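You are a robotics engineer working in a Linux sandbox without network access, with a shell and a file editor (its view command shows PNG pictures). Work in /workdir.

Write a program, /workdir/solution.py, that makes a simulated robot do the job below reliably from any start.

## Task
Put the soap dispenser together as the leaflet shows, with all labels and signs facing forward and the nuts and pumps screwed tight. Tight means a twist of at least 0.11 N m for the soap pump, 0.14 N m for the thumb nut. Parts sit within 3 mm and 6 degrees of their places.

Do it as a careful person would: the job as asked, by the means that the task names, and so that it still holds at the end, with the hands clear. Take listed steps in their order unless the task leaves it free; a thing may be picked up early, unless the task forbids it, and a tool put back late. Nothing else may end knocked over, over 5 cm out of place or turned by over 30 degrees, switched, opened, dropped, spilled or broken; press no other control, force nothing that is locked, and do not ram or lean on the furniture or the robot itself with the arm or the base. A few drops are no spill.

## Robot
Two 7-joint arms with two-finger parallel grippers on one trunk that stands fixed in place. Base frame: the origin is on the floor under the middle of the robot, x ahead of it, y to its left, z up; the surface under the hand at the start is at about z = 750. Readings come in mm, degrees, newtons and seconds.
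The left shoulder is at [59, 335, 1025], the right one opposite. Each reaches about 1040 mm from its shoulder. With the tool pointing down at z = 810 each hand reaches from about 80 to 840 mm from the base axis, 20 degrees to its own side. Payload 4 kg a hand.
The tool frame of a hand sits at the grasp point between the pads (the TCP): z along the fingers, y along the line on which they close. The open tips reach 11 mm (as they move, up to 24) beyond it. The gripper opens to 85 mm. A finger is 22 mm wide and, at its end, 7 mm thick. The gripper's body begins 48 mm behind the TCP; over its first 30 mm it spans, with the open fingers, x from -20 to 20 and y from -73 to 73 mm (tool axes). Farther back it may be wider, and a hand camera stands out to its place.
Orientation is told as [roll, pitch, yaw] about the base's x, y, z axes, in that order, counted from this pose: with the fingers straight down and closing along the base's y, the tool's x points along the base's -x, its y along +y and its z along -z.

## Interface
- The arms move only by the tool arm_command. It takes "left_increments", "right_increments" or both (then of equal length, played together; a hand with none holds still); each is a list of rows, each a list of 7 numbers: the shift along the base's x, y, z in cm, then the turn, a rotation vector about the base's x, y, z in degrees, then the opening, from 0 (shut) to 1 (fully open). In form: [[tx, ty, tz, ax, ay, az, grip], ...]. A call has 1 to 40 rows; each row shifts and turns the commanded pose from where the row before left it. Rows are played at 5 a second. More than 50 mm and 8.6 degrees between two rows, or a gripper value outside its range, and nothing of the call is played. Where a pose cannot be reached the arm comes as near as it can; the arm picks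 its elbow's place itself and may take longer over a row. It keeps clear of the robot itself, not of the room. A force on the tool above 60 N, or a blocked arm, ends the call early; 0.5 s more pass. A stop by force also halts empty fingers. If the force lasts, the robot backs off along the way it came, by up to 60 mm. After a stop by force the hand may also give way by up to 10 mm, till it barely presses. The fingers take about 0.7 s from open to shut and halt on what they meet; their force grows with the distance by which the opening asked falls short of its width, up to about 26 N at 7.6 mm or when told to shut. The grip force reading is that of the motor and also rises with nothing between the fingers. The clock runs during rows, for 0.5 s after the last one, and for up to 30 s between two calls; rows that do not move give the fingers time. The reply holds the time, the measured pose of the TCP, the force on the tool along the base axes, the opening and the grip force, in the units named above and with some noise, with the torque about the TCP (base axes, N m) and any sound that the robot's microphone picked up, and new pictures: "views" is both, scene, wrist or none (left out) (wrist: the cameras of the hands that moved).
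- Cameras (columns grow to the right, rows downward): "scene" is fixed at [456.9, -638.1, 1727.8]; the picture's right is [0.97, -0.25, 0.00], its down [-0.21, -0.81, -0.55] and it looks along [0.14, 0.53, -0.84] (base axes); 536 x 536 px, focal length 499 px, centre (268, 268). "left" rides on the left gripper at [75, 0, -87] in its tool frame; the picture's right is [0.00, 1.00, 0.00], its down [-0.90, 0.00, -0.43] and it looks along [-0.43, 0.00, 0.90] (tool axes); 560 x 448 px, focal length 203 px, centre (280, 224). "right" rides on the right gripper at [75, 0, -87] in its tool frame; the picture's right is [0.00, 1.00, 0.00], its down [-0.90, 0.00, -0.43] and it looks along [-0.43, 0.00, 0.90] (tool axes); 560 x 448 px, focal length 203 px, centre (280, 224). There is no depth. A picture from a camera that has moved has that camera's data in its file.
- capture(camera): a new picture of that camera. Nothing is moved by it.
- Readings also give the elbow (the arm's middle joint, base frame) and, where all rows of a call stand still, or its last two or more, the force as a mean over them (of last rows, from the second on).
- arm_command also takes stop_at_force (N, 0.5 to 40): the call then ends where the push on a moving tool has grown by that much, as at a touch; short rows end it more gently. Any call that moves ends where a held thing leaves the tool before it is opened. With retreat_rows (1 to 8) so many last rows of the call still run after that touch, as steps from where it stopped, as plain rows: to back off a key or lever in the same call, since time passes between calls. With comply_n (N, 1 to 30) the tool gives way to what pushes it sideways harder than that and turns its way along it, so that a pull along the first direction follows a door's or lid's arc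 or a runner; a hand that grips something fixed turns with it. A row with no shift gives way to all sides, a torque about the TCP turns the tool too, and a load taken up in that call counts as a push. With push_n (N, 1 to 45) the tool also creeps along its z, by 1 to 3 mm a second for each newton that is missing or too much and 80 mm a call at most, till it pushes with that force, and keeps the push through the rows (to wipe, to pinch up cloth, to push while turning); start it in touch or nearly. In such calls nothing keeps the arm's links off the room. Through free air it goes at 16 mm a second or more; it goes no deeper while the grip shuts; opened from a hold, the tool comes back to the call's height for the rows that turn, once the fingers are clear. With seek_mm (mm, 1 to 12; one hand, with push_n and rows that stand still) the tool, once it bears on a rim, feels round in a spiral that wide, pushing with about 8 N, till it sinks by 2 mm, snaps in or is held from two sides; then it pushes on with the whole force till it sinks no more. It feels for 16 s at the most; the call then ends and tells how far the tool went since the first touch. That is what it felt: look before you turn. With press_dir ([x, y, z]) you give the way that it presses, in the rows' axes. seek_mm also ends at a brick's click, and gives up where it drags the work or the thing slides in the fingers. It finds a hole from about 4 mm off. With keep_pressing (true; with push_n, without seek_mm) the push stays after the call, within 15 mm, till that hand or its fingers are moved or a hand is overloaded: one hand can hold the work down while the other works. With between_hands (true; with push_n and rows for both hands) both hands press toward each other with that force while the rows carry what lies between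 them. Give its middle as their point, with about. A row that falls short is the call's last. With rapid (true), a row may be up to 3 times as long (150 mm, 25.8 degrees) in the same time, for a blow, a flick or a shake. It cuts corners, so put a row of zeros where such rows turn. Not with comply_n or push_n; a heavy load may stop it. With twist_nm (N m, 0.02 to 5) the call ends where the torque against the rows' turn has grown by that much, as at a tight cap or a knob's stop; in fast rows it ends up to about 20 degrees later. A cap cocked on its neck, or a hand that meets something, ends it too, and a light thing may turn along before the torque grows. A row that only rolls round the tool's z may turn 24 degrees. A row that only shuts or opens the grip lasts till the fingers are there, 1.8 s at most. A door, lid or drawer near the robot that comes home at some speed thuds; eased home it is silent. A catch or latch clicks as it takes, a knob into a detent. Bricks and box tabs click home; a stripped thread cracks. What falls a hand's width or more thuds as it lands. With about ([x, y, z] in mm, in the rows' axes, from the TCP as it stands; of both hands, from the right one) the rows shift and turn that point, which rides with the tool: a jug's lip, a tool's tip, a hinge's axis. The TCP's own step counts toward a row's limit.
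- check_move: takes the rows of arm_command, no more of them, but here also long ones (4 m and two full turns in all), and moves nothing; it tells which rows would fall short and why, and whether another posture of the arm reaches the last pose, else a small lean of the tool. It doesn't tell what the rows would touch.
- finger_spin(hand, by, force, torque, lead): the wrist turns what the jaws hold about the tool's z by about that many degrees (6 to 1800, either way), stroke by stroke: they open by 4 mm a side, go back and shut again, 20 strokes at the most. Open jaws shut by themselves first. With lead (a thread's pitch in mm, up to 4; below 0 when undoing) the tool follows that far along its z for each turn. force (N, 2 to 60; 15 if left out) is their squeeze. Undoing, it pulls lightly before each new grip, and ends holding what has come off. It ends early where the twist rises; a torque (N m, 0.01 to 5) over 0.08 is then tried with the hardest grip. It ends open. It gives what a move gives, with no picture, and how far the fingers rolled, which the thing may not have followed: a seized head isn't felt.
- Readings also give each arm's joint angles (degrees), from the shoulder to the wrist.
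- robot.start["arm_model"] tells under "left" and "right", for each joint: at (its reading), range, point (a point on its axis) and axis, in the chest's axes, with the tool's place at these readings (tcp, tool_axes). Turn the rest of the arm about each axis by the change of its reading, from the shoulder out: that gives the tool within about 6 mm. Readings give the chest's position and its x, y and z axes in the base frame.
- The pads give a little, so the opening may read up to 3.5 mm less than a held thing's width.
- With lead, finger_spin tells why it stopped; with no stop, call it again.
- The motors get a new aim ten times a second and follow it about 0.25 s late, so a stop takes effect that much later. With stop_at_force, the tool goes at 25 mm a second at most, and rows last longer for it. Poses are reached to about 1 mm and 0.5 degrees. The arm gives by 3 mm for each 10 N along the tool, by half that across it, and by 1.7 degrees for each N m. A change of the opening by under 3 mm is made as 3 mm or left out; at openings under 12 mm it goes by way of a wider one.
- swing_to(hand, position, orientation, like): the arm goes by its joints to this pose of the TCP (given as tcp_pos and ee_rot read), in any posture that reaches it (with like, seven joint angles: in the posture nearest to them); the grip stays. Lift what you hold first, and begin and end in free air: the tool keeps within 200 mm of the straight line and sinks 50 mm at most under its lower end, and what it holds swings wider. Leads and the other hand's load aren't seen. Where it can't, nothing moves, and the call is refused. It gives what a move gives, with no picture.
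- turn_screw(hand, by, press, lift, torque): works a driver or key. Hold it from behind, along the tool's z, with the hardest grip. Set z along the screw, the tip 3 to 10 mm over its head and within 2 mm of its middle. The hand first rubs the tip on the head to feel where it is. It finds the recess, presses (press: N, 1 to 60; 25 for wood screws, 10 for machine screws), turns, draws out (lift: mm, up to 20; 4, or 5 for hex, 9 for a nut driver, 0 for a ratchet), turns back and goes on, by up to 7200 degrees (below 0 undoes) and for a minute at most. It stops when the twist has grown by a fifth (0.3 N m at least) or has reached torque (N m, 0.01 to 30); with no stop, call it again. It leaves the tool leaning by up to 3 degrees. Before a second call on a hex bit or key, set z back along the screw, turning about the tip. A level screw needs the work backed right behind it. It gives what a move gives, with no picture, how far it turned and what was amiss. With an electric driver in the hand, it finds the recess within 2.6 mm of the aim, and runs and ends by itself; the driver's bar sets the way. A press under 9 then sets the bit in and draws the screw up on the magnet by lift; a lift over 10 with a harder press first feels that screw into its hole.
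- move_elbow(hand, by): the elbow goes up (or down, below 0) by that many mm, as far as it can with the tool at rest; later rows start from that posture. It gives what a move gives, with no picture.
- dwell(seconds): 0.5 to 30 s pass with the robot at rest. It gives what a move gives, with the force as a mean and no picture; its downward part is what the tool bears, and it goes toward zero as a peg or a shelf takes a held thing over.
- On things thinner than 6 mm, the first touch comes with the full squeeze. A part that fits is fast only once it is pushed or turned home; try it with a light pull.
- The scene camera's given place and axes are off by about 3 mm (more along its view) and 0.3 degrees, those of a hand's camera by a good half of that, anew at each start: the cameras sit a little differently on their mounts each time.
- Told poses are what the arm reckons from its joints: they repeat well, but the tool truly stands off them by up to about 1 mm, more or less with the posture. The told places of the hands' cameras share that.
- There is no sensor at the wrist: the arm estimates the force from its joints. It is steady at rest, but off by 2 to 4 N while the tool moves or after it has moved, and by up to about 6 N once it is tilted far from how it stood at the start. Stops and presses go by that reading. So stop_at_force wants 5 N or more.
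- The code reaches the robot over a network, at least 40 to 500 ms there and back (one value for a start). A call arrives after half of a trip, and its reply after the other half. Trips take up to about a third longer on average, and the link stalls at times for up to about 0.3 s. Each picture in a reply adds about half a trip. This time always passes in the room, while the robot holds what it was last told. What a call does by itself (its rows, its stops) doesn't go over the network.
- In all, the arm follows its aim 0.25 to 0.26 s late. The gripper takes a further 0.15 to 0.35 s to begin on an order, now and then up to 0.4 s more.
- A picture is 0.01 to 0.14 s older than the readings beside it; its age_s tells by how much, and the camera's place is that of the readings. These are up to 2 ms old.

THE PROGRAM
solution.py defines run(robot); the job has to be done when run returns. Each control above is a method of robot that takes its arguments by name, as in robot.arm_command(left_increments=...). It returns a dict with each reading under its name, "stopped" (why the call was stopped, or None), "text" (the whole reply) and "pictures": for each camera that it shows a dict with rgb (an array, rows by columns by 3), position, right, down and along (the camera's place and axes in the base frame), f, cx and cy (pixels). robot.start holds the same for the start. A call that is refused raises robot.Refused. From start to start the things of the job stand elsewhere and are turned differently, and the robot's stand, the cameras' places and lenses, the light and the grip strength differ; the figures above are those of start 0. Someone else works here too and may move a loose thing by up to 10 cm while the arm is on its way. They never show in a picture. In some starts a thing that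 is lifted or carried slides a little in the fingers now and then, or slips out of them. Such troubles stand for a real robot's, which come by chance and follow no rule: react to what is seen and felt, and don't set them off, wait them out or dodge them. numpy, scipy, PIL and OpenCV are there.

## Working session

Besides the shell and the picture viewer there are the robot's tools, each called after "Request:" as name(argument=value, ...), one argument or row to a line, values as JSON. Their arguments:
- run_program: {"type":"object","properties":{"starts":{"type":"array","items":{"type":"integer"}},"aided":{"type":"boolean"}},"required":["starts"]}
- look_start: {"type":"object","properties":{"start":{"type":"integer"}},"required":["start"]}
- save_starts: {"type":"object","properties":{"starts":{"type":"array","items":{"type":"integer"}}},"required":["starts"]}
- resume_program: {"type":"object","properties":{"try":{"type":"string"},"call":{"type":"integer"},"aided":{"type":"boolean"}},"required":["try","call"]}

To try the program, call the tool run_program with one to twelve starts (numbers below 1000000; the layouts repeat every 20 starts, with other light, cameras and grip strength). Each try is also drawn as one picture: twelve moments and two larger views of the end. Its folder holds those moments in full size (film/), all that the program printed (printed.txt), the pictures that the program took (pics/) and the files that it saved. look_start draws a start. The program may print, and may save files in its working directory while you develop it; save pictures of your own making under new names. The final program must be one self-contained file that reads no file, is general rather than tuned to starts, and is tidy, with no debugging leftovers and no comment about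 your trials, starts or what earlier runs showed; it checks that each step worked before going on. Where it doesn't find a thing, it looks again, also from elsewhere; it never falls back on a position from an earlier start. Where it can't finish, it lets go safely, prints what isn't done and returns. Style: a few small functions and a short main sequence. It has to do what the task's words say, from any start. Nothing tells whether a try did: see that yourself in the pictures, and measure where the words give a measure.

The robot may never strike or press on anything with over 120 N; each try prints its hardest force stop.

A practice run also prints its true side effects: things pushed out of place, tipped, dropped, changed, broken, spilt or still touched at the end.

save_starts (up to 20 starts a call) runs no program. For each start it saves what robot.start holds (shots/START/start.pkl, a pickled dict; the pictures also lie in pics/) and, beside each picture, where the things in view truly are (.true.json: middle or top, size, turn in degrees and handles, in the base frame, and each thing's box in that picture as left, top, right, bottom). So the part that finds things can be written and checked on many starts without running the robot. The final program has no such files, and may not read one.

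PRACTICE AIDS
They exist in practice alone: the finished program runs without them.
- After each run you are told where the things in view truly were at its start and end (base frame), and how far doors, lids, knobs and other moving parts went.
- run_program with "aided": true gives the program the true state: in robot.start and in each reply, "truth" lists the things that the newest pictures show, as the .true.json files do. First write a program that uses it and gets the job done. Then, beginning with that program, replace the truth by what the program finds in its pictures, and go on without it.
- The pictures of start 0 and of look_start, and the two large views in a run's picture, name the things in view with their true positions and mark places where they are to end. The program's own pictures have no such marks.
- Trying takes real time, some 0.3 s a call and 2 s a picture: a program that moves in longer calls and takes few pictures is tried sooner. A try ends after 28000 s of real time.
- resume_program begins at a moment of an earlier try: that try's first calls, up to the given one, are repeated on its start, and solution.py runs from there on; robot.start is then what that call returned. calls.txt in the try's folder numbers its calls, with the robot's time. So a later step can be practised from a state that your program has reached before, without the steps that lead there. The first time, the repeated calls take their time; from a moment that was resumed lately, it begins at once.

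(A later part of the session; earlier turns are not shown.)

```bash
cd /workdir && ls -la . src dev tmp data | head -150 && wc -l src/*.py
```

```text
.:
total 44
drwxr-xr-x 10 agent agent 4096 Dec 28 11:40 .
drwxr-xr-x 22 root  root  4096 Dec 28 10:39 ..
drwxr-xr-x  2 agent agent 4096 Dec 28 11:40 data
drwxr-xr-x  2 agent agent 4096 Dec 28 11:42 dev
drwxr-xr-x  2 agent agent 4096 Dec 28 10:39 pics
drwxr-xr-x 35 agent agent 4096 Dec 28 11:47 runs
drwxr-xr-x 22 agent agent 4096 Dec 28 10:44 shots
-rw-r--r--  1 agent agent 3616 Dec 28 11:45 solution.py
drwxr-xr-x  2 agent agent 4096 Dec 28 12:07 src
drwxr-xr-x  3 agent agent 4096 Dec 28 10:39 start0
drwxr-xr-x  2 agent agent 4096 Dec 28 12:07 tmp

data:
total 8
drwxr-xr-x  2 agent agent 4096 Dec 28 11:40 .
drwxr-xr-x 10 agent agent 4096 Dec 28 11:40 ..
lrwxrwxrwx  1 agent agent   27 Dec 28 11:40 20.pkl -> ../runs/014_start20/log.pkl
lrwxrwxrwx  1 agent agent   27 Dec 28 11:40 21.pkl -> ../runs/015_start21/log.pkl
lrwxrwxrwx  1 agent agent   27 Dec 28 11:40 22.pkl -> ../runs/014_start22/log.pkl
lrwxrwxrwx  1 agent agent   27 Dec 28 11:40 23.pkl -> ../runs/015_start23/log.pkl
lrwxrwxrwx  1 agent agent   27 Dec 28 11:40 24.pkl -> ../runs/015_start24/log.pkl
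lrwxrwxrwx  1 agent agent   27 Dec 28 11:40 25.pkl -> ../runs/015_start25/log.pkl
lrwxrwxrwx  1 agent agent   27 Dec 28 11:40 26.pkl -> ../runs/015_start26/log.pkl
lrwxrwxrwx  1 agent agent   27 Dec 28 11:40 27.pkl -> ../runs/015_start27/log.pkl
lrwxrwxrwx  1 agent agent   27 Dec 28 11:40 28.pkl -> ../runs/015_start28/log.pkl
lrwxrwxrwx  1 agent agent   27 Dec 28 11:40 29.pkl -> ../runs/015_start29/log.pkl
lrwxrwxrwx  1 agent agent   27 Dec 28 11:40 30.pkl -> ../runs/015_start30/log.pkl
lrwxrwxrwx  1 agent agent   27 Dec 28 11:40 31.pkl -> ../runs/015_start31/log.pkl
lrwxrwxrwx  1 agent agent   27 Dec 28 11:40 32.pkl -> ../runs/015_start32/log.pkl
lrwxrwxrwx  1 agent agent   27 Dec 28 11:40 33.pkl -> ../runs/015_start33/log.pkl
lrwxrwxrwx  1 agent agent   27 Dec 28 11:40 34.pkl -> ../runs/016_start34/log.pkl
lrwxrwxrwx  1 agent agent   27 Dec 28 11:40 35.pkl -> ../runs/016_start35/log.pkl
lrwxrwxrwx  1 agent agent   27 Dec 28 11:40 36.pkl -> ../runs/016_start36/log.pkl
lrwxrwxrwx  1 agent agent   27 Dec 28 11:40 37.pkl -> ../runs/016_start37/log.pkl
lrwxrwxrwx  1 agent agent   27 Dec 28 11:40 38.pkl -> ../runs/016_start38/log.pkl
lrwxrwxrwx  1 agent agent   27 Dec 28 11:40 39.pkl -> ../runs/016_start39/log.pkl

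dev:
total 36
drwxr-xr-x  2 agent agent 4096 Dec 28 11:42 .
drwxr-xr-x 10 agent agent 4096 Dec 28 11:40 ..
-rw-r--r--  1 agent agent 2525 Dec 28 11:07 base.py
-rw-r--r--  1 agent agent  394 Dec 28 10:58 exp1.py
-rw-r--r--  1 agent agent 7238 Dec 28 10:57 fit0.py
-rw-r--r--  1 agent agent 4510 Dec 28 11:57 off.py
-rw-r--r--  1 agent agent 1850 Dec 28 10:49 tools.py

src:
total 60
drwxr-xr-x  2 agent agent 4096 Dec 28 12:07 .
drwxr-xr-x 10 agent agent 4096 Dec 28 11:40 ..
-rw-r--r--  1 agent agent 6972 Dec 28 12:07 a_geometry.py
-rw-r--r--  1 agent agent 2884 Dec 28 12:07 b_shapes.py
-rw-r--r--  1 agent agent 7490 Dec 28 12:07 c_sight.py
-rw-r--r--  1 agent agent 4487 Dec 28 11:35 collect.py
-rw-r--r--  1 agent agent 4745 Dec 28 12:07 d_find.py
-rw-r--r--  1 agent agent 5330 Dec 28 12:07 e_things.py
-rw-r--r--  1 agent agent 5852 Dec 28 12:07 f_arm.py

tmp:
total 13488
drwxr-xr-x  2 agent agent    4096 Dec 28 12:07 .
drwxr-xr-x 10 agent agent    4096 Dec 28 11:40 ..
-rw-r--r--  1 agent agent     810 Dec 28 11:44 DH.pkl
-rw-r--r--  1 agent agent    1190 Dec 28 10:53 P0.pkl
-rw-r--r--  1 agent agent  769563 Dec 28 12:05 a.png
-rw-r--r--  1 agent agent 1425517 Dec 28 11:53 b.png
-rw-r--r--  1 agent agent 1224985 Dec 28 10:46 c.png
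-rw-r--r--  1 agent agent    2523 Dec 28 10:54 c1.py
-rw-r--r--  1 agent agent     866 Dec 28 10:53 c2.py
-rw-r--r--  1 agent agent    2894 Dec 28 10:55 c3.py
-rw-r--r--  1 agent agent    1739 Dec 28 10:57 c4.py
-rw-r--r--  1 agent agent     827 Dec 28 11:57 f1.py
-rw-r--r--  1 agent agent    1191 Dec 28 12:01 f2.py
-rw-r--r--  1 agent agent     893 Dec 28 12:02 f3.py
-rw-r--r--  1 agent agent    3081 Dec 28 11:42 k1.py
-rw-r--r--  1 agent agent    2385 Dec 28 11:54 k10.py
-rw-r--r--  1 agent agent     694 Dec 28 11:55 k11.py
-rw-r--r--  1 agent agent     703 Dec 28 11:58 k12.py
-rw-r--r--  1 agent agent     969 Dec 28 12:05 k13.py
-rw-r--r--  1 agent agent    1781 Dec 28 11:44 k2.py
-rw-r--r--  1 agent agent     499 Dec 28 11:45 k3.py
-rw-r--r--  1 agent agent    2412 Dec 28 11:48 k4.py
-rw-r--r--  1 agent agent    1142 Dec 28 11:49 k5.py
-rw-r--r--  1 agent agent     696 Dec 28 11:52 k6.py
-rw-r--r--  1 agent agent     446 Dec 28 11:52 k7.py
-rw-r--r--  1 agent agent    3773 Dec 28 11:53 k8.py
-rw-r--r--  1 agent agent    1338 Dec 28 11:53 k9.py
-rw-r--r--  1 agent agent     745 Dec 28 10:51 m.py
-rw-r--r--  1 agent agent     566 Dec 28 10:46 mont.py
-rw-r--r--  1 agent agent   13422 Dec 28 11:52 mounts.pkl
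-rw-r--r--  1 agent agent    1170 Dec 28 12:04 o1
-rw-r--r--  1 agent agent    1170 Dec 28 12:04 o2
-rw-r--r--  1 agent agent     303 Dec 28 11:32 p1.py
-rw-r--r--  1 agent agent     936 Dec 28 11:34 p2.py
-rw-r--r--  1 agent agent     744 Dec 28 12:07 p3.py
-rw-r--r--  1 agent agent 1385794 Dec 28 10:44 s0.png
-rw-r--r--  1 agent agent 2631395 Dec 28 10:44 scenes0.png
-rw-r--r--  1 agent agent 2727357 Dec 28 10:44 scenes12.png
-rw-r--r--  1 agent agent  909768 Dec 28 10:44 scenes18.png
-rw-r--r--  1 agent agent 2555719 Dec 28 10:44 scenes6.png
-rw-r--r--  1 agent agent     902 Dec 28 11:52 t2.py
-rw-r--r--  1 agent agent     892 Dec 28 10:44 tab.py
-rw-r--r--  1 agent agent     335 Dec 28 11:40 v1.py
-rw-r--r--  1 agent agent     370 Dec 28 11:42 v2.py
-rw-r--r--  1 agent agent     377 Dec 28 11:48 v3.py
  154 src/a_geometry.py
   70 src/b_shapes.py
  139 src/c_sight.py
   77 src/collect.py
   77 src/d_find.py
  113 src/e_things.py
  118 src/f_arm.py
  748 total
```

```bash
cd /workdir && cat src/a_geometry.py src/b_shapes.py
```

```text
"""Assembles the soap dispenser. Lengths are in mm, angles in degrees, poses are 4 x 4 matrices."""
from collections import namedtuple
from functools import cached_property, lru_cache, partial
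from itertools import product

import cv2
import numpy as np
from numpy.linalg import inv, norm
from scipy.ndimage import gaussian_filter
from scipy.spatial.transform import Rotation

TABLE = 750
UP = np.array([0.0, 0.0, 1.0])


class Trouble(Exception):
    """A step did not work out."""


# ---------------------------------------------------------------- geometry

def frame(shift=(0, 0, 0), turn=(0, 0, 0)):
    pose = np.eye(4)
    pose[:3, :3] = Rotation.from_rotvec(turn, degrees=True).as_matrix()
    pose[:3, 3] = shift
    return pose


def apply(pose, points):
    return np.asarray(points, float) @ pose[:3, :3].T + pose[:3, 3]


def moved(pose, shift=(0, 0, 0), turn=(0, 0, 0)):
    """The pose shifted, and turned about its own origin, in the base's axes."""
    return frame(pose[:3, 3] + shift, turn) @ frame(-pose[:3, 3]) @ pose


def between(start, end):
    """The shift and the turn that take one pose to another."""
    return end[:3, 3] - start[:3, 3], Rotation.from_matrix(end[:3, :3] @ start[:3, :3].T).as_rotvec(degrees=True)


def spin(angle):
    return frame(turn=(0, 0, angle))


def lifted(pose, height):
    return frame(height * UP) @ pose


def apart(one, other, point=(0, 0, 0)):
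    """How far a point lies apart in two poses, and by what angle they differ."""
    return norm(apply(one, point) - apply(other, point)), norm(between(one, other)[1])


def unit(vectors):
    return vectors / np.maximum(norm(vectors, axis=-1, keepdims=True), 1e-9)


def wrap(angle):
    return (angle + 180) % 360 - 180


def steps(low, high, step):
    return np.linspace(low, high, int(abs(high - low) / step + 0.99) + 1)


def grid(*axes):
    return np.stack(np.meshgrid(*axes, indexing="ij"), -1).reshape(-1, len(axes))


def shuffled(values):
    return np.random.default_rng(0).permutation(values)


class Shape:
    """Solids, which block sight and fingers, and the edges that show in a picture."""

    def __init__(self):
        self.boxes, self.rods = np.zeros((0, 6)), np.zeros((0, 5))
        self.edges, self.cloud = np.zeros((0, 10)), np.zeros((0, 3))

    def edge(self, points, along, fillet, outward):
        """A rounded edge is listed once for each side on which it can be the outline."""
        for radius in {fillet, -fillet}:
            columns = np.broadcast_arrays(points, along, outward)
            self.edges = np.r_[self.edges, np.column_stack([*columns, np.full(len(points), radius)])]

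    def line(self, start, end, fillet=0, outward=(0, 0, 0)):
        span = np.subtract(end, start)
        count = int(norm(span) / 3) + 1
        self.edge(start + np.outer(np.arange(count) + 0.5, span / count), unit(span), fillet, outward)

    def ring(self, x, y, z, radius, fillet=0):
        angles = steps(0, 2 * np.pi, min(0.5, 2.5 / radius))[1:]
        out = np.c_[np.cos(angles), np.sin(angles), 0 * angles]
        self.edge((x, y, z - fillet) + out * (radius - fillet), np.cross(UP, out), fillet, unit(out + UP) * (fillet > 0))

    def socket(self, x, y, low, high, half_x, half_y, chamfer):
        """Four walls round an opening with a lead-in."""
        for z, out in ((low, 0), (high - 1.5 * chamfer, 0), (high, chamfer), (high, 3.5), (low, 3.5)):
            for k, u, v in ((k, half_x + out, half_y + out) for k in (-1, 1)):
                self.line((x - u + 1, y + k * v, z), (x + u - 1, y + k * v, z))
                self.line((x + k * u, y - v + 1, z), (x + k * u, y + v - 1, z))
        for k in (-1, 1):
            self.box(x + k * (half_x + 2.3), y, low - 2, high, 1.2, half_y + 3.5, drawn=False)
            self.box(x, y + k * (half_y + 2.3), low - 2, high, half_x + 3.5, 1.2, drawn=False)

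    def box(self, x, y, low, high, half_x, half_y, fillet=0, drawn=True):
        middle, half = np.array([x, y, (low + high) / 2]), np.array([half_x, half_y, (high - low) / 2])
        self.boxes = np.r_[self.boxes, [[*middle, *(half - 0.3 * fillet)]]]
        points = grid(*(steps(-h, h, 5) for h in half))
        self.cloud = np.r_[self.cloud, middle + points[(abs(points) > half - 0.01).any(1)]]
        for axis, u, v in product(range(3 * drawn), (-1, 1), (-1, 1)):
            out, span = np.roll([0, u, v], axis), np.eye(3)[axis] * (half - fillet - 0.5)
            corner = middle + out * (half - fillet)
            self.line(corner - span, corner + span, fillet, unit(out) * (fillet > 0))

    def rod(self, x, y, low, high, radius, fillet=0, rims=True):
        self.rods = np.r_[self.rods, [[x, y, (low + high) / 2, radius - 0.3 * fillet, (high - low) / 2 - 0.3 * fillet]]]
        r, angle, z = grid(steps(radius, radius / 3, 5), steps(0, 6.2, min(1, 3 / radius)), steps(low, high, 4)).T
        self.cloud = np.r_[self.cloud, np.c_[x + r * np.cos(angle), y + r * np.sin(angle), z]]
        self.line((x, y, low + 0.5), (x, y, high - 0.5 - fillet), radius)
        if rims:
            self.ring(x, y, low, radius)
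            self.ring(x, y, high, radius, fillet)

    def distance(self, points):
        """How far each point lies outside the solids; below zero inside them."""
        boxes = (abs(points[:, None] - self.boxes[:, :3]) - self.boxes[:, 3:]).max(2)
        sides = norm(points[:, None, :2] - self.rods[:, :2], axis=2) - self.rods[:, 3]
        return np.c_[boxes, np.maximum(sides, abs(points[:, 2:] - self.rods[:, 2]) - self.rods[:, 4])].min(1)

    def outline(self, eye):
        """Points on the edges that face an eye, and the edges' directions there."""
        points, along, outward, radius = np.split(self.edges, [3, 6, 9], 1)
        normal = unit(np.cross(along, points - eye)) * np.sign(radius)
        points = points + normal * abs(radius)
        shown = (normal * outward).sum(1) >= 0.69 * norm(outward, axis=1)
        shown[shown] = ~self.hides(eye, points[shown], -0.3)
        return points[shown], along[shown]

    def hides(self, eye, points, margin):
        """Which points lie behind a solid, grown by the margin, as seen from an eye."""
        rays = (points - eye + 1e-6)[:, None]
        middle, half = (self.boxes[:, :3] - eye) / rays, (self.boxes[:, 3:] + margin) / abs(rays)
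        enter, leave = (middle - half).max(2), (middle + half).min(2)
        hidden = ((enter < leave) & (enter < 1) & (leave > 0)).any(1)
        axis, flat = self.rods[:, :2] - eye[:2], (rays[..., :2] ** 2).sum(2)
        middle = rays[:, 0, :2] @ axis.T / flat
        half = np.sqrt(np.maximum(middle ** 2 - ((axis ** 2).sum(1) - (self.rods[:, 3] + margin) ** 2) / flat, 0))
        level, thick = (self.rods[:, 2] - eye[2]) / rays[..., 2], (self.rods[:, 4] + margin) / abs(rays[..., 2])
        enter, leave = np.maximum(middle - half, level - thick), np.minimum(middle + half, level + thick)
        return hidden | ((enter < leave) & (enter < 1) & (leave > 0)).any(1)
# ---------------------------------------------------------------- the things (origin below, front along -y)

STAND, BOTTLE, PLATE, NUT, PUMP, SIGN, BOARD, RACK, REST, LEAFLET = (Shape() for _ in range(10))


def draw_things():
    STAND.box(0, 0, 0, 12, 144.3, 49.5, 1.3)
    BOTTLE.box(0, 0, 0, 105, 24, 24, 4)
    BOTTLE.rod(0, 0, 105, 135, 12)
    BOTTLE.ring(0, 0, 135, 9.8)
    PLATE.box(0, 0, 0, 8, 140, 22)
    NUT.rod(0, 0, 0, 13.4, 11.1, 2)
    PUMP.rod(0, 0, 0, 18, 16.2, 1.3)
    PUMP.rod(0, 0, 18, 28, 4.5, rims=False)
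    PUMP.rod(0, 0, 28, 45.8, 12, 0.5)
    PUMP.box(0, -21.5, 38, 43.3, 3.8, 9.5)
    PUMP.rod(0, 0, -98, 0, 2.5)
    SIGN.box(0, 0, 0, 27.8, 25.8, 2)
    BOARD.box(0, 0, 0, 8, 114.3, 99.3, 1)
    RACK.box(0, 0, 0, 8, 109.3, 99.3, 1)
    RACK.box(0, 40, 110, 118, 105, 20)
    REST.box(0, 0, 0, 8, 129.3, 32, 1)
    for k in (-1, 0, 1):
        STAND.socket(70 * k, 16, 12, 34, 24.6, 24.6, 2)
        STAND.socket(70 * k, -35, 12, 20, 26.6, 2.6, 1.5)
        BOARD.socket(72 * k, -75, 8, 16, 26.6, 2.6, 1.5)
        PLATE.ring(70 * k, 0, 8, 13.5)
    for k in (-1, 1):
        STAND.rod(125 * k, 16, 12, 118, 6)
        STAND.rod(125 * k, 16, 118, 135, 3)
        PLATE.ring(125 * k, 0, 8, 3.8)
        RACK.box(102.3 * k, 40, 8, 110, 2.7, 20)
        REST.box(100 * k, 0, 8, 20, 5, 30, drawn=False)
    for x in (-210, -101, 0, 101, 210):
        LEAFLET.line((x, -96.2, 5), (x, -27, 125))
    for z in (5, 125):
        LEAFLET.line((-210, 0.577 * z - 99, z), (210, 0.577 * z - 99, z))
    for z in range(0, 260, 20):
        LEAFLET.box(0, 0.577 * z - 81, z, z + 20, 209, 5, drawn=False)


draw_things()


def finger_tip(gap):
    """How far the finger tips reach beyond the tool's origin."""
    return np.sqrt(57.5 ** 2 - (gap / 2 - 5.7) ** 2) - 33


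@lru_cache(maxsize=None)
def hand_shape(gap, whole=False):
    """The gripper with the edges of its pads; the whole one also has its camera and the wrist."""
    hand, tip = Shape(), finger_tip(gap)
    hand.box(0, 0, -112, -48, 22, 45, drawn=False)
    for k in (-1, 1):
        y = k * gap / 2
        hand.box(0, y + 3.7 * k, tip - 37.2, tip - 0.5, 10.5, 3.3, drawn=False)
        hand.box(0, y + 10.5 * k, tip - 46, tip - 7, 9, 4, drawn=False)
        hand.box(0, y + 17 * k, tip - 68, tip - 40, 15, 15, drawn=False)
        hand.box(0, y / 2 + 33 * k, tip - 96, tip - 48, 21, gap / 8 + 22, drawn=False)
        hand.line((-7, y, tip + 0.1), (7, y, tip + 0.1))
        hand.line((11, y + 2 * k, tip - 37.5), (11, y + 5.5 * k, tip - 37.5))
        for x, out in ((-11, 0), (11, 1.45), (11, 6.5)):
            hand.line((x, y + out * k, tip - 32), (x, y + out * k, tip - 4))
    if whole:
        hand.rod(0, 0, -150, -97, 39)
        hand.rod(0, 0, -350, -150, 48)
        hand.box(24, 0, -120, -79, 80, 20, drawn=False)
        hand.box(55, 0, -165, -120, 30, 46, drawn=False)
    return hand
```

```bash
cd /workdir && cat src/c_sight.py src/d_find.py
```

```text
# ---------------------------------------------------------------- seeing

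MOUNT = frame((75, 0, -87)) @ spin(90) @ frame(turn=(-25.45, 0, 0))
CORNER, CELLS = np.array([160, -620]), (200, 310)


class View:
    """One picture of a hand camera."""

    def __init__(self, arm, picture):
        self.arm, self.tool, self.fingers = arm, arm.tool, hand_shape(round(arm.gap, 1))
        self.focal, self.centre = picture["f"], np.array([picture["cx"], picture["cy"]]) - 0.5
        self.rgb = picture["rgb"].astype(np.float32) / 255
        self.light = cv2.GaussianBlur(self.rgb ** 2.2, (0, 0), 0.5)

    @property
    def camera(self):
        return self.tool @ self.arm.mount

    @cached_property
    def clear(self):
        """The pixels that do not show the gripper."""
        rows, columns = self.rgb.shape[:2]
        rays = (grid(np.arange(2, rows, 4), np.arange(2, columns, 4))[:, ::-1] - self.centre) / self.focal
        hidden = self.fingers.hides(MOUNT[:3, 3], apply(MOUNT, 300 * np.c_[rays, np.ones(len(rays))]), 4)
        return cv2.resize(np.float32(~hidden).reshape(len(range(2, rows, 4)), -1), (columns, rows))

    @cached_property
    def hsv(self):
        """Hue, saturation and brightness, with the table taken as white."""
        return cv2.cvtColor(cv2.GaussianBlur(self.rgb, (0, 0), 0.6) / self.arm.white, cv2.COLOR_RGB2HSV)

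    @lru_cache(maxsize=40)
    def tint(self, colour):
        """How well each pixel suits a colour, from 0 to 1."""
        low, high = np.float32(colour)
        return np.clip((np.minimum(self.hsv - low, high - self.hsv) / np.float32((4, 0.1, 0.1))).min(2) + 0.5, 0, 1)

    def from_above(self, image, z):
        """A map of the table, right for whatever lies at the given height."""
        lens = np.array([[self.focal, 0, self.centre[0]], [0, self.focal, self.centre[1]], [0, 0, 1]])
        plane = np.array([[0, 2, CORNER[0] - 1], [2, 0, CORNER[1] - 1], [0, 0, z], [0, 0, 1]])
        return cv2.warpPerspective(image, lens @ inv(self.camera)[:3] @ plane, (2 * CELLS[1], 2 * CELLS[0]),
                                   flags=cv2.WARP_INVERSE_MAP | cv2.INTER_LINEAR)

    def pixels(self, points):
        local = apply(inv(self.camera), points)
        return self.centre + self.focal * local[..., :2] / np.maximum(local[..., 2:], 1)

    def sees(self, points, others, fingers=True):
        """Which points lie in the picture, clear of the fingers and of the other (shape, pose) pairs."""
        seen, eye = (abs(self.pixels(points) - self.centre) < self.centre - 4).all(1), self.camera[:3, 3]
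        points = points + 2.5 * unit(eye - points)
        for shape, pose in [(self.fingers, self.tool)] * fingers + others:
            back = inv(pose)
            seen[seen] = ~shape.hides(apply(back, eye), apply(back, points[seen]), 0.8)
        return seen

    def probe(self, image, points, others):
        """The values of an image at those points that can be seen."""
        column, row = np.round(self.pixels(points[self.sees(points, others)])).astype(int).T
        return image[row, column]

    def contour(self, shape, pose, others, fingers=True):
        """The visible edge points of a shape and the edges' directions, in the base frame."""
        points, along = shape.outline(apply(inv(pose), self.camera[:3, 3]))
        points, along = apply(pose, points), along @ pose[:3, :3].T
        seen = self.sees(points, others, fingers)
        return points[seen], along[seen]

    def match(self, points, along, reach):
        """For each edge point: how far off the picture's edge is (px), its weight, and px per mm of shift."""
        pixels = self.pixels(points)
        tangent = unit(self.pixels(points + 0.1 * along) - pixels)
        normal = tangent[:, ::-1] * (1, -1)
        offsets = np.arange(-reach - 1, reach + 1.1, 0.5)
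        probes = pixels[:, None] + offsets[:, None] * normal[:, None]
        profile = sum(sample(self.light, probes + side * tangent[:, None], cv2.INTER_CUBIC) for side in (-1, 0, 1)) / 3
        slope = norm(profile[:, 2:] - profile[:, :-2], axis=2) / np.maximum(profile.mean((1, 2)), 0.004)[:, None] ** 0.77
        peaks = (slope[:, 1:-1] >= slope[:, 2:]) & (slope[:, 1:-1] >= slope[:, :-2])
        merit = peaks * np.minimum(slope[:, 1:-1], 0.45) * np.exp(-1.4 * (offsets[2:-2] / reach) ** 2)
        best = merit.argmax(1)
        before, top, after = (slope[np.arange(len(best)), best + k] for k in range(3))
        miss = offsets[best + 2] + np.clip(0.25 * (before - after) / np.minimum(before - 2 * top + after, -1e-6), -0.5, 0.5)
        gain = np.stack([((self.pixels(points + 0.1 * axis) - pixels) * normal).sum(1) for axis in np.eye(3)], 1) * 10
        return miss, np.clip(top / 0.18 - 0.3, 0, 1) * (merit.max(1) > 0), gain


def sample(image, pixels, mode=cv2.INTER_LINEAR):
    return cv2.remap(image, pixels.astype(np.float32), None, mode)


def leverage(points, gain, pivot):
    """How the edge offsets change with a shift (mm) along and a turn (degrees) about the axes of a pivot."""
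    return np.c_[gain @ pivot[:3, :3], np.radians(np.cross(points - pivot[:3, 3], gain) @ pivot[:3, :3])]


def solve(rows, miss, weight, reach, drift, sway):
    """One robust least-squares step, held back towards the first guess by its sway."""
    step = np.zeros(len(sway))
    for _ in range(5):
        weighted = rows.T * weight / (1 + (4 * (miss - rows @ step) / reach) ** 2)
        step = np.linalg.solve(weighted @ rows + np.diag(1 / np.square(sway)), weighted @ miss - drift / np.square(sway))
    return step


def fit(shape, pose, views, others, pivot, sway):
    """Pulls a shape onto the pictures' edges. Returns the share of its edges that are met, and its pose."""
    drift = np.zeros(6)
    for reaches in (5, 4), (3, 2), (1.5, 1.5):
        contours, change = [(view, *view.contour(shape, pose, others)) for view in views], frame()
        for reach in reaches:
            found = [(apply(change, points), *view.match(apply(change, points), along, reach))
                     for view, points, along in contours if len(points) > 3]
            if not found:
                return 0, pose
            points, miss, weight, gain = map(np.concatenate, zip(*found))
            step = solve(leverage(points, gain, pivot), miss, weight, reach, drift, sway)
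            motion = pivot @ frame(step[:3], step[3:]) @ inv(pivot)
            pose, change, drift = motion @ pose, motion @ change, drift + step
    return (weight * np.exp(-miss ** 2)).sum() / (len(miss) + 5), pose


def calibrate(arm, stand, views, others):
    """Finds how a camera sits on its hand, from its own finger pads and from the stand."""
    drift, sway = np.zeros(12), [2, 2, 2, 0.25, 0.25, 0.25, 9, 9, 2, 0.05, 0.05, 9]
    for reach in (6, 5, 4, 3, 2, 2, 1.5, 1.5, 1.5):
        found = []
        for view, is_stand in product(views, (False, True)):
            body = (stand.shape, stand.pose, others) if is_stand else (view.fingers, view.tool, [])
            points, along = view.contour(*body, fingers=is_stand)
            miss, weight, gain = view.match(points, along, reach)
            found.append((np.c_[-leverage(points, gain, view.camera),
                                leverage(points, gain, stand.pose) * is_stand], miss, weight))
        step = solve(*map(np.concatenate, zip(*found)), reach, drift, sway)
        arm.mount = arm.mount @ frame(step[:3], step[3:6])
        stand.pose, drift = stand.pose @ frame(step[6:9], step[9:]), drift + step
# ---------------------------------------------------------------- finding

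def evidence(views, colour, z):
    """A map in 4 mm cells of what the views agree on at one height: a colour, or else edges as complex squares."""
    total, count = 0, 0.7
    for view in views:
        layer = view.from_above(view.tint(colour) if colour else np.log(view.light[..., 1] + 0.01), z)
        if not colour:
            across, along = np.gradient(layer)
            layer = (across + 1j * along) ** 2 / (across ** 2 + along ** 2 + 0.004)
        clear = cv2.erode(view.from_above(view.clear, z), np.ones((3, 3))) > 0.99
        total, count = total + clear * layer, count + np.float32(clear)
    return np.pad(gaussian_filter(total / count, 1.2 if colour else 1.6).reshape(CELLS[0], 2, -1, 2).mean((1, 3)), 64)


def template(thing, rest):
    """What a resting thing should show, as (point, colour, weight): its edges, its colour inside and none around."""
    points, along = thing.shape.outline(apply(inv(rest), (0, -50, 500)))
    points, heading = apply(rest, points), along @ rest[:3, :3].T @ (1, -1j, 0)
    spread = shuffled(np.unique(np.c_[points // 5, abs(heading.real) > 0.7], axis=0, return_index=True)[1])
    chosen = np.r_[spread[abs(heading[spread].real) > 0.7][:80], spread[abs(heading[spread].imag) > 0.45][:60]]
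    terms = [(points[k], None, -(heading[k] / abs(heading[k])) ** 2 / len(chosen)) for k in chosen]
    if thing.colour:
        for points, weight in (thing.core, 1), (thing.halo, -1.15):
            points = [point for point in apply(rest, points) if point[2] > 0]
            terms += [(point, thing.colour, weight / len(points)) for point in points]
    return terms


def sweep(thing, rest, yaws, views):
    """Tries a resting thing all over the table and yields its likeliest poses."""
    scores, layer = np.zeros((len(yaws), *CELLS), np.float32), lru_cache(None)(partial(evidence, views))
    for point, colour, weight in template(thing, rest):
        for score, turn in zip(scores, np.exp(1j * np.radians(yaws))):
            cell = complex(*point[:2]) * turn / 4 + 64 + 64j
            window = layer(colour, TABLE + round(point[2] / 6) * 6)[round(cell.real):, round(cell.imag):]
            score += (window[:CELLS[0], :CELLS[1]] * (weight if colour else complex(weight / turn ** 2))).real
    for _ in range(thing.guesses):
        k, i, j = np.unravel_index(scores.argmax(), scores.shape)
        yield frame((*(CORNER + (4 * i, 4 * j)), TABLE)) @ spin(yaws[k]) @ rest
        scores[abs(wrap(np.array(yaws) - yaws[k])) < 25, max(i - 4, 0):i + 5, max(j - 4, 0):j + 5] = -np.inf


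def contrast(part, pose, views, others):
    """How much more of its colour shows on a part than on the bare table around it."""
    inside, outside, core = [[0]], [[0] * 20], apply(pose, part.core)
    for view in views:
        eye = view.camera[:3, 3]
        rays = apply(pose, part.halo) - eye
        behind = eye + rays * (TABLE - eye[2]) / np.minimum(rays[:, 2:], -1)
        inside.append(view.probe(view.tint(part.colour), core, others))
        outside.append(view.probe(view.tint(part.colour), behind, [*others, (part.shape, pose)]))
    return np.concatenate(inside).mean() - np.concatenate(outside).mean()


def judge(thing, guess, views, others):
    """Fits a thing near a guess, tilted only if that suits clearly better. Returns the quality and the pose."""
    pivot = frame(apply(guess, thing.middle))
    share, pose = fit(thing.shape, guess, views, others, pivot, (6, 6, 2 if thing.loose else 0.1, 0.02, 0.02, 6))
    if thing.loose:
        more, tilted = fit(thing.shape, pose, views, others, pivot, (3, 3, 2, 9, 9, 6))
        share, pose = (more, tilted) if more > share + 0.07 else (share, pose)
        core = apply(pose, thing.core)
        share *= all((shape.distance(apply(inv(at), core)) < 0).mean() < 0.25 for shape, at in others)
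    return share * (np.clip(contrast(thing, pose, views, others) / 0.6, 0, 1) if thing.colour else 1), pose


def marking(part, pose, views, others):
    """From -1 to 1, whether a part's label, text or hole shows where it should; 0 if that side is out of sight."""
    votes, weights, others = [0], [0.3], [*others, (part.shape, pose)]
    for view in views:
        sight = apply(inv(pose), view.camera[:3, 3]) - part.mark.mean(0)
        mark, plain = (view.probe(view.rgb, apply(pose, points), others).min(1) for points in (part.mark, part.plain))
        if min(len(mark), len(plain)) > 3:
            votes.append(np.clip(np.log((mark.mean() + 0.02) / (np.median(plain) + 0.02)) / part.boldness - 1, -1, 1))
            weights.append(max(sight @ part.facing / norm(sight) - 0.2, 0) * (300 / norm(sight)) ** 2)
    return np.average(votes, weights=weights)
```

```bash
cd /workdir && cat src/e_things.py src/f_arm.py; cat dev/off.py
```

```text
# ---------------------------------------------------------------- the parts

GREEN = ((88, 0.22, 0.15), (168, 2, 9))
ORANGE = ((12, 0.47, 0.3), (35, 2, 9))
PURPLE = ((252, 0.2, 0.15), (340, 2, 9))
GOLD = ((36, 0.44, 0.2), (62, 2, 9))
BLACK = ((-9, -1, -1), (369, 0.35, 0.6))

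Grip = namedtuple("Grip", "pose width opening cost")
Target = namedtuple("Target", "base place cost")


def grips(middle, depth, width, slack, yaws, tilts=(0,), cost=0):
    """Poses of the tool on a part, its finger tips reaching by a depth beyond a middle point."""
    return [Grip(frame(middle) @ spin(yaw) @ frame(turn=(0, 180 + tilt, 0)) @ frame((0, 0, depth - finger_tip(width))),
                 width, width + slack, cost + abs(tilt) / 20) for yaw in yaws for tilt in tilts]


def slants(*angles):
    return [*angles, *(-angle for angle in angles)]


class Thing:
    """Something on the table. It may ride on a base, and then moves with it."""
    loose, middle, guesses, rests = False, (0, 0, 0), 2, [(frame(), range(0, 360, 3))]

    def __init__(self, name, shape, colour=None):
        self.name, self.shape, self.colour, self.pose, self.base = name, shape, colour, None, None


class Part(Thing):
    """A part: its place on the stand, how deep it slides in, and how high it rests there until it is screwed down."""
    loose, guesses, label, turns, thread, mark = True, 4, (0, 0), [0], 0, None

    def __init__(self, name, colour, place, store):
        super().__init__(name, self.shape, colour)
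        self.place, self.store, self.home, self.done = frame(place), store, None, False
        points = shuffled(grid(*map(steps, self.shape.cloud.min(0) - 12, self.shape.cloud.max(0) + 12, [2] * 3)))
        distance, bare = self.shape.distance(points), (points[:, 2] < self.label[0]) | (points[:, 2] > self.label[1])
        self.core, self.halo = points[bare & (distance < -0.5)][:60], points[abs(distance - 9) < 3][:90]

    def lookalikes(self, pose):
        """The poses that are easily mistaken for one another."""
        return [pose]

    def spots(self):
        """Where the part can be put down on its store in order to be taken anew."""
        return [] if self.home is None else [self.home, self.home @ spin(180)]

    def targets(self, stand):
        places = [Target(stand, lifted(self.place, self.thread) @ spin(turn), 0) for turn in self.turns]
        return places + [Target(self.store, spot, 20) for spot in self.spots()
                         if max(apart(self.store.pose @ spot, self.pose)) > 15]


class Bottle(Part):
    shape, middle, depth, label = BOTTLE, (0, 0, 67), 22, (36, 96)
    rests = [(frame((0, 0, 4)), range(0, 90, 10)), (frame((0, 52, 27), (90, 0, 0)), range(0, 360, 10))]
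    grips = (grips((0, 0, 120), 11, 24, 16, range(0, 360, 15))
             + grips((0, 0, 82), 12, 48, 12, range(0, 360, 90), slants(30, 45, 60, 75, 90), 2))
    mark, plain = (grid(steps(-15, 15, 5), [-24], zs) for zs in ((50, 58, 66, 74, 82), (30, 34, 97)))
    facing, boldness = (0, -1, 0), 0.25

    def lookalikes(self, pose):
        return [pose @ spin(angle) for angle in range(0, 360, 90)]

    def spots(self):
        return [frame((x, y, 8)) @ spin(yaw) for x, y, yaw in product((-75, 0, 75), (-25, 55), range(0, 360, 45))]


class Plate(Part):
    shape, middle, depth, turns = PLATE, (0, 0, 4), 29, [0, 180]
    rests = [(frame((0, 0, z)), range(0, 180, 3)) for z in (20, 3)]
    grips = grips((0, 0, 4), 5, 44, 14, (0, 180))


class Nut(Part):
    shape, middle, depth, turns, thread, lead = NUT, (0, 0, 7), 1, range(0, 360, 45), 8.5, 1.2
    guesses, rests = 6, [(frame((0, 0, 4)), [0])]
    grips = (grips((0, 0, 7), 4.5, 22, 12, range(0, 360, 15))
             + grips((0, 0, 8), 1, 22, 12, range(0, 360, 15), slants(15, 30))
             + grips((0, 0, 9), 0, 22, 12, range(0, 360, 15), slants(45, 60)))
    mark, plain = grid((-1, 0, 1), (-1, 0, 1), [0]), grid((-5, 5), (-5, -3, 3, 5), [0])
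    facing, boldness = (0, 0, -1), -0.2

    def lookalikes(self, pose):
        turns = [frame(), frame(turn=(180, 0, 0))] + [spin(yaw) @ frame(turn=(86, 0, 0)) for yaw in range(0, 360, 30)]
        return [pose] + [frame(apply(pose, self.middle)) @ turn @ frame(np.negative(self.middle)) for turn in turns]

    def spots(self):
        return [frame((x, -65, 8)) @ spin(yaw) for x, yaw in product((-70, 0, 70), self.turns)]

    def targets(self, stand):
        return [target for target in super().targets(stand) if target.cost or self.pose[2, 2] > 0.98]


class Pump(Part):
    shape, middle, depth, thread, lead = PUMP, (0, 0, 20), 107, 6, 3
    rests = [(frame((0, 0, 16), (0, 0, 0)) @ frame(turn=(0, 98 * k, 0)), range(0, 360, 10)) for k in (-1, 1)]
    grips = (grips((0, 0, 9), 7, 32, 14, (90, 270))
             + grips((0, 0, 9), 7, 32, 14, (60, 75, 105, 120, 240, 255, 285, 300), cost=1)
             + grips((0, 0, 10), 3, 32, 14, range(0, 360, 15), slants(30, 45, 60), 2))


class Sign(Part):
    shape, middle, depth = SIGN, (0, 0, 14), 8
    rests = [(frame((0, 14, 5), (90, 0, 0)), range(0, 180, 10))]
    grips = grips((0, 0, 18), 4, 52, 6, (90, 270), [0, *slants(20, 25, 30, 45, 60)])
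    mark, plain = (grid(steps(-16, 16, 2), [-2], zs) for zs in ((12, 14, 16), (25,)))
    facing, boldness = (0, -1, 0), 0.2

    def lookalikes(self, pose):
        return [pose, pose @ spin(180)]
# ---------------------------------------------------------------- moving

SAFE = 950
DOWN = frame(turn=(0, 180, 0))


def upright(position, yaw):
    return frame(position) @ spin(yaw) @ DOWN


def attitude(tool):
    """A tool's pose as six numbers: its position, how it leans, and its yaw."""
    axis = np.cross(-UP, tool[:3, 2])
    lean = unit(axis) * np.degrees(np.arctan2(norm(axis), -tool[2, 2]))
    level = frame(turn=-lean) @ tool
    return np.r_[tool[:3, 3], lean[:2], np.degrees(np.arctan2(-level[0, 1], level[1, 1]))]


class Arm:
    def __init__(self, robot, side):
        self.robot, self.side, self.sign = robot, side, 1 if side == "left" else -1
        self.shoulder = np.array([59, 335 * self.sign, 1025])
        self.mount, self.white, self.opening, self.part, self.hold = MOUNT, None, 85, None, None
        self.read(robot.start)

    def read(self, reply):
        position, angles, self.gap, self.joints = (
            reply[f"{self.side}_{name}"] for name in ("tcp_pos", "ee_rot", "finger_gap", "joint angles"))
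        self.tool = frame(position, Rotation.from_euler("xyz", angles, degrees=True).as_rotvec(degrees=True)) @ DOWN
        self.roll = -self.sign * self.joints[6]
        if self.part:
            self.part.pose = self.tool @ self.hold
        return reply

    def posture(self, tool):
        """About how the wrist would be rolled and bent at a pose, and how far from the shoulder it would be."""
        wrist = apply(tool, (0, 0, -310)) - self.shoulder
        stretch, ahead = norm(wrist), unit(wrist)
        along, above = (421 ** 2 - 314 ** 2 + stretch ** 2) / (2 * stretch), unit(UP - ahead * ahead[2])
        outward = 0.99 * above + 0.14 * self.sign * unit(np.array([-ahead[1], ahead[0], 0]))
        forearm = unit(wrist - along * ahead - np.sqrt(max(421 ** 2 - along ** 2, 0)) * outward) @ tool[:3, :3]
        return np.degrees(np.arctan2(forearm[1], forearm[0])), np.degrees(np.arccos(forearm[2])), stretch

    def strain(self, tool):
        """How awkward a pose is for the arm; endless if it is out of reach."""
        roll, bend, stretch = self.posture(tool)
        if abs(roll) < 160 and 25 < bend < 108 and 275 < stretch < 712 and tool[1, 3] * self.sign > -290:
            return (roll / 150) ** 4 + ((stretch - 490) / 200) ** 2
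        return np.inf

    def lowest(self, tool):
        """The lowest point of the hand and of what it holds."""
        points = hand_shape(round(self.opening), True).cloud
        points = apply(tool, np.r_[points, apply(self.hold, self.part.shape.cloud)] if self.part else points)
        return points[points[:, 2] < points[:, 2].min() + 1].mean(0)

    def aloft(self, tool, height=SAFE):
        return lifted(tool, max(height - self.lowest(tool)[2], 0))

    def eased(self, tool):
        """A pose that is too far off is leant towards the shoulder, about its lowest point."""
        pivot = self.lowest(tool)
        while self.posture(tool)[2] > 714 and tool[2, 2] < -0.3:
            axis = unit(np.cross(apply(tool, (0, 0, -310)) - pivot, self.shoulder - pivot))
            tool = frame(pivot, 0.5 * axis) @ frame(-pivot) @ tool
        return tool

    def play(self, rows, **options):
        """Plays rows of shifts (mm) and turns, and tells why they were stopped, if they were."""
        rows = [[*map(float, np.divide(row, (10, 10, 10, 1, 1, 1))), self.opening / 85] for row in rows]
        for first in range(0, len(rows), 40):
            self.reply = self.read(self.robot.arm_command(**{f"{self.side}_increments": rows[first:first + 40]}, **options))
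            if self.part and self.gap < self.width - 5:
                self.part.pose, self.part = None, None
                raise Trouble("it slipped out of the fingers")
            if self.reply["stopped"]:
                return self.reply["stopped"]

    def follow(self, poses, touch=None):
        """Moves through poses. With a touch force it may end early; else it has to arrive."""
        rows, at = [], self.tool
        for pose in map(self.eased, poses):
            shift, turn = between(at, pose)
            count = int(max(norm(shift) / (5 if touch else 48), norm(turn) / 8.4)) + 1
            rows, at = rows + [np.r_[shift, turn] / count] * count, pose
        stopped = self.play(rows + [np.zeros(6)], **{"stop_at_force": touch} if touch else {})
        if not (touch and stopped) and max(apart(self.tool, at)) > 4:
            raise Trouble(stopped or "the arm fell short")
        return stopped

    def lower(self, tool, touch=None):
        """Goes straight down onto a pose."""
        height = max(self.tool[2, 3] - tool[2, 3], 0)
        return self.follow([lifted(tool, z) for z in steps(height, 0, 25)[int(height > 0):]], touch)

    def rise(self, height=SAFE):
        self.follow([lifted(self.tool, z) for z in steps(0, self.aloft(self.tool, height)[2, 3] - self.tool[2, 3], 45)])

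    def travel(self, goal):
        """Goes up, and over everything to above a pose, turning the way round that the wrist allows."""
        self.rise()
        start, change = attitude(self.tool), attitude(self.aloft(goal)) - attitude(self.tool)

        def route(turn):
            span = np.r_[change[:5], turn]
            ways = start + np.outer(steps(0, 1, 1 / max(norm(span[:3]) / 45, norm(span[3:]) / 8, 1)), span)
            return [self.aloft(frame(way[:3], (*way[3:5], 0)) @ spin(way[5]) @ DOWN) for way in ways]

        rolls = np.unwrap([self.roll, *(self.posture(tool)[0] for tool in route(wrap(change[5])))], period=360)
        self.follow(route(wrap(change[5]) - 360 * round(rolls[-1] / 360))[1:])

    def look(self):
        self.play([np.zeros(6)], views="wrist")
        return View(self, self.reply["pictures"][self.side])

    def set_fingers(self, opening):
        self.opening = opening
        self.play([np.zeros(6)] * 2)
"""offline helpers: exec the sources, load data"""
import sys,pickle,types,glob,json
import numpy as np, cv2
from PIL import Image
np.set_printoptions(precision=2,suppress=True,linewidth=170)
def source(parts,ns):
    for p in parts: exec(compile(open(glob.glob(f'/workdir/src/{p}_*.py')[0]).read(),p,'exec'),ns)
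def mont(ims,cols,out='/workdir/tmp/a.png'):
    w=max(i.shape[1] for i in ims);h=max(i.shape[0] for i in ims)
    M=np.zeros((h*((len(ims)+cols-1)//cols),w*cols,3),np.uint8)
    for k,i in enumerate(ims): M[h*(k//cols):h*(k//cols)+i.shape[0],w*(k%cols):w*(k%cols)+i.shape[1]]=i
    Image.fromarray(M).save(out)
def crop(v,pts,size=340,pad=8,g=.8,dots=True,extra=None,label=None):
    uv=v.pixels(pts); lo,hi=uv.min(0)-pad,uv.max(0)+pad; c=(lo+hi)/2; size=np.broadcast_to(size,2); s=(size/(hi-lo)).min()
    M=np.array([[-s,0,size[0]/2+c[0]*s],[0,-s,size[1]/2+c[1]*s]])
    im=(255*np.clip(cv2.warpAffine(v.rgb,M,tuple(int(x) for x in size),flags=cv2.INTER_CUBIC),0,1)**g).astype(np.uint8)
    for P,col in ((uv if dots else [],(255,0,0)),([] if extra is None else v.pixels(extra),(0,255,255))):
        for p in P: cv2.circle(im,tuple(((M[:,:2]@p+M[:,2])*16).astype(int).tolist()),14,col,-1,cv2.LINE_AA,4)
    if label: cv2.putText(im,label,(2,13),0,.45,(255,255,0))
    return im
class Start:
    def __init__(s,n,ns,tags=None,cal=True):
        Rot=ns['Rotation']; s.n=n; log=pickle.load(open(f'/workdir/data/{n}.pkl','rb')); s.views=[]; s.arms={}; seen={}
        for tag,r in log:
            for t in r.get('truth',[]):
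                if not any(k==t['name'] and np.linalg.norm(np.subtract(u['centre'],t['centre']))<15 for (k,_),u in seen.items()): seen[t['name'],len(seen)]=t
            for side,p in r['pictures'].items():
                if side=='scene': continue
                tool=ns['frame'](r[side+'_tcp_pos'],Rot.from_euler('xyz',r[side+'_ee_rot'],degrees=True).as_rotvec(degrees=True))@ns['frame'](turn=(0,180,0))
                a=s.arms.setdefault(side,types.SimpleNamespace(side=side,mount=ns['frame']((75,0,-87),Rot.from_euler('xyz',[-25.45,0,90],degrees=True).as_rotvec(degrees=True))))
                a.tool,a.gap=tool,r[side+'_finger_gap']
                if tags is None or tag in tags:
                    v=ns['View'](a,p); v.tag=tag; v.gap=a.gap; s.views.append(v)
        s.truth=list(seen.values())
        for h,a in s.arms.items():
            tab=ns['grid'](ns['steps'](330,600,10),ns['steps'](-200,150,10),[750]); V=s.v('survey',h)
            if V: a.white=np.median(np.concatenate([ns['sample'](v.rgb,v.pixels(tab[v.sees(tab,[])])[None])[0] for v in V]),0)
        try:
            M=pickle.load(open('/workdir/tmp/mounts.pkl','rb'))[n]; s.cal={h:m[0] for h,m in M.items()}; s.stand={h:m[1] for h,m in M.items()}
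            if cal:
                for h,a in s.arms.items(): a.mount=s.cal[h]
        except FileNotFoundError: pass
    def t(s,name): return [t for t in s.truth if name in t['name']]
    def v(s,tag,side=None): return [v for v in s.views if v.tag in tag.split() and side in(None,v.arm.side)]
def dims(build,D,items,ns,free=None,sig=2.,reach=1.5,rounds=2):
    """items: (view,pose,others,fingers); build(D,view)->shape. Returns updated D."""
    D=dict(D); free=free or list(D); apply=ns['apply']; inv=np.linalg.inv; D0=dict(D)
    for _ in range(rounds):
        R=[];M=[];W=[]; cache={}
        for v,pose,others,fingers in items:
            def sh(k):
                key=(k,None if fingers else v.gap)
                if key not in cache: cache[key]=build({**D,**({k:D[k]+1e-4} if k else {})},v)
                return cache[key]
            eye=apply(inv(pose),v.camera[:3,3])
            def raw(s):
                p,a,o,r=np.split(s.edges,[3,6,9],1); n=ns['unit'](np.cross(a,p-eye))*np.sign(r); return p+n*abs(r),a,(n*o).sum(1)>=.69*np.linalg.norm(o,axis=1)
            p,a,ok=raw(sh(None)); ok&=~sh(None).hides(eye,p,-.3); ok&=v.sees(apply(pose,p),others,fingers)
            if ok.sum()<4: continue
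            m,w,g=v.match(apply(pose,p[ok]),a[ok]@pose[:3,:3].T,reach); g=g@pose[:3,:3]
            R.append(np.array([(((raw(sh(k))[0]-p)[ok]*g).sum(1)*1e4 if len(sh(k).edges)==len(p) else 0*m) for k in free]).T); M.append(m); W.append(w*.1)
        R,M,W=map(np.concatenate,(R,M,W))
        st=ns['solve'](R,M,W,reach,np.array([D[k]-D0[k] for k in free]),[sig]*len(free))
        for k,d in zip(free,st): D[k]+=d
    print(' '.join(f'{k}={D[k]:.2f}' for k in free),'| med',np.median(abs(M[W>.05])).round(3),len(M))
    return D
```

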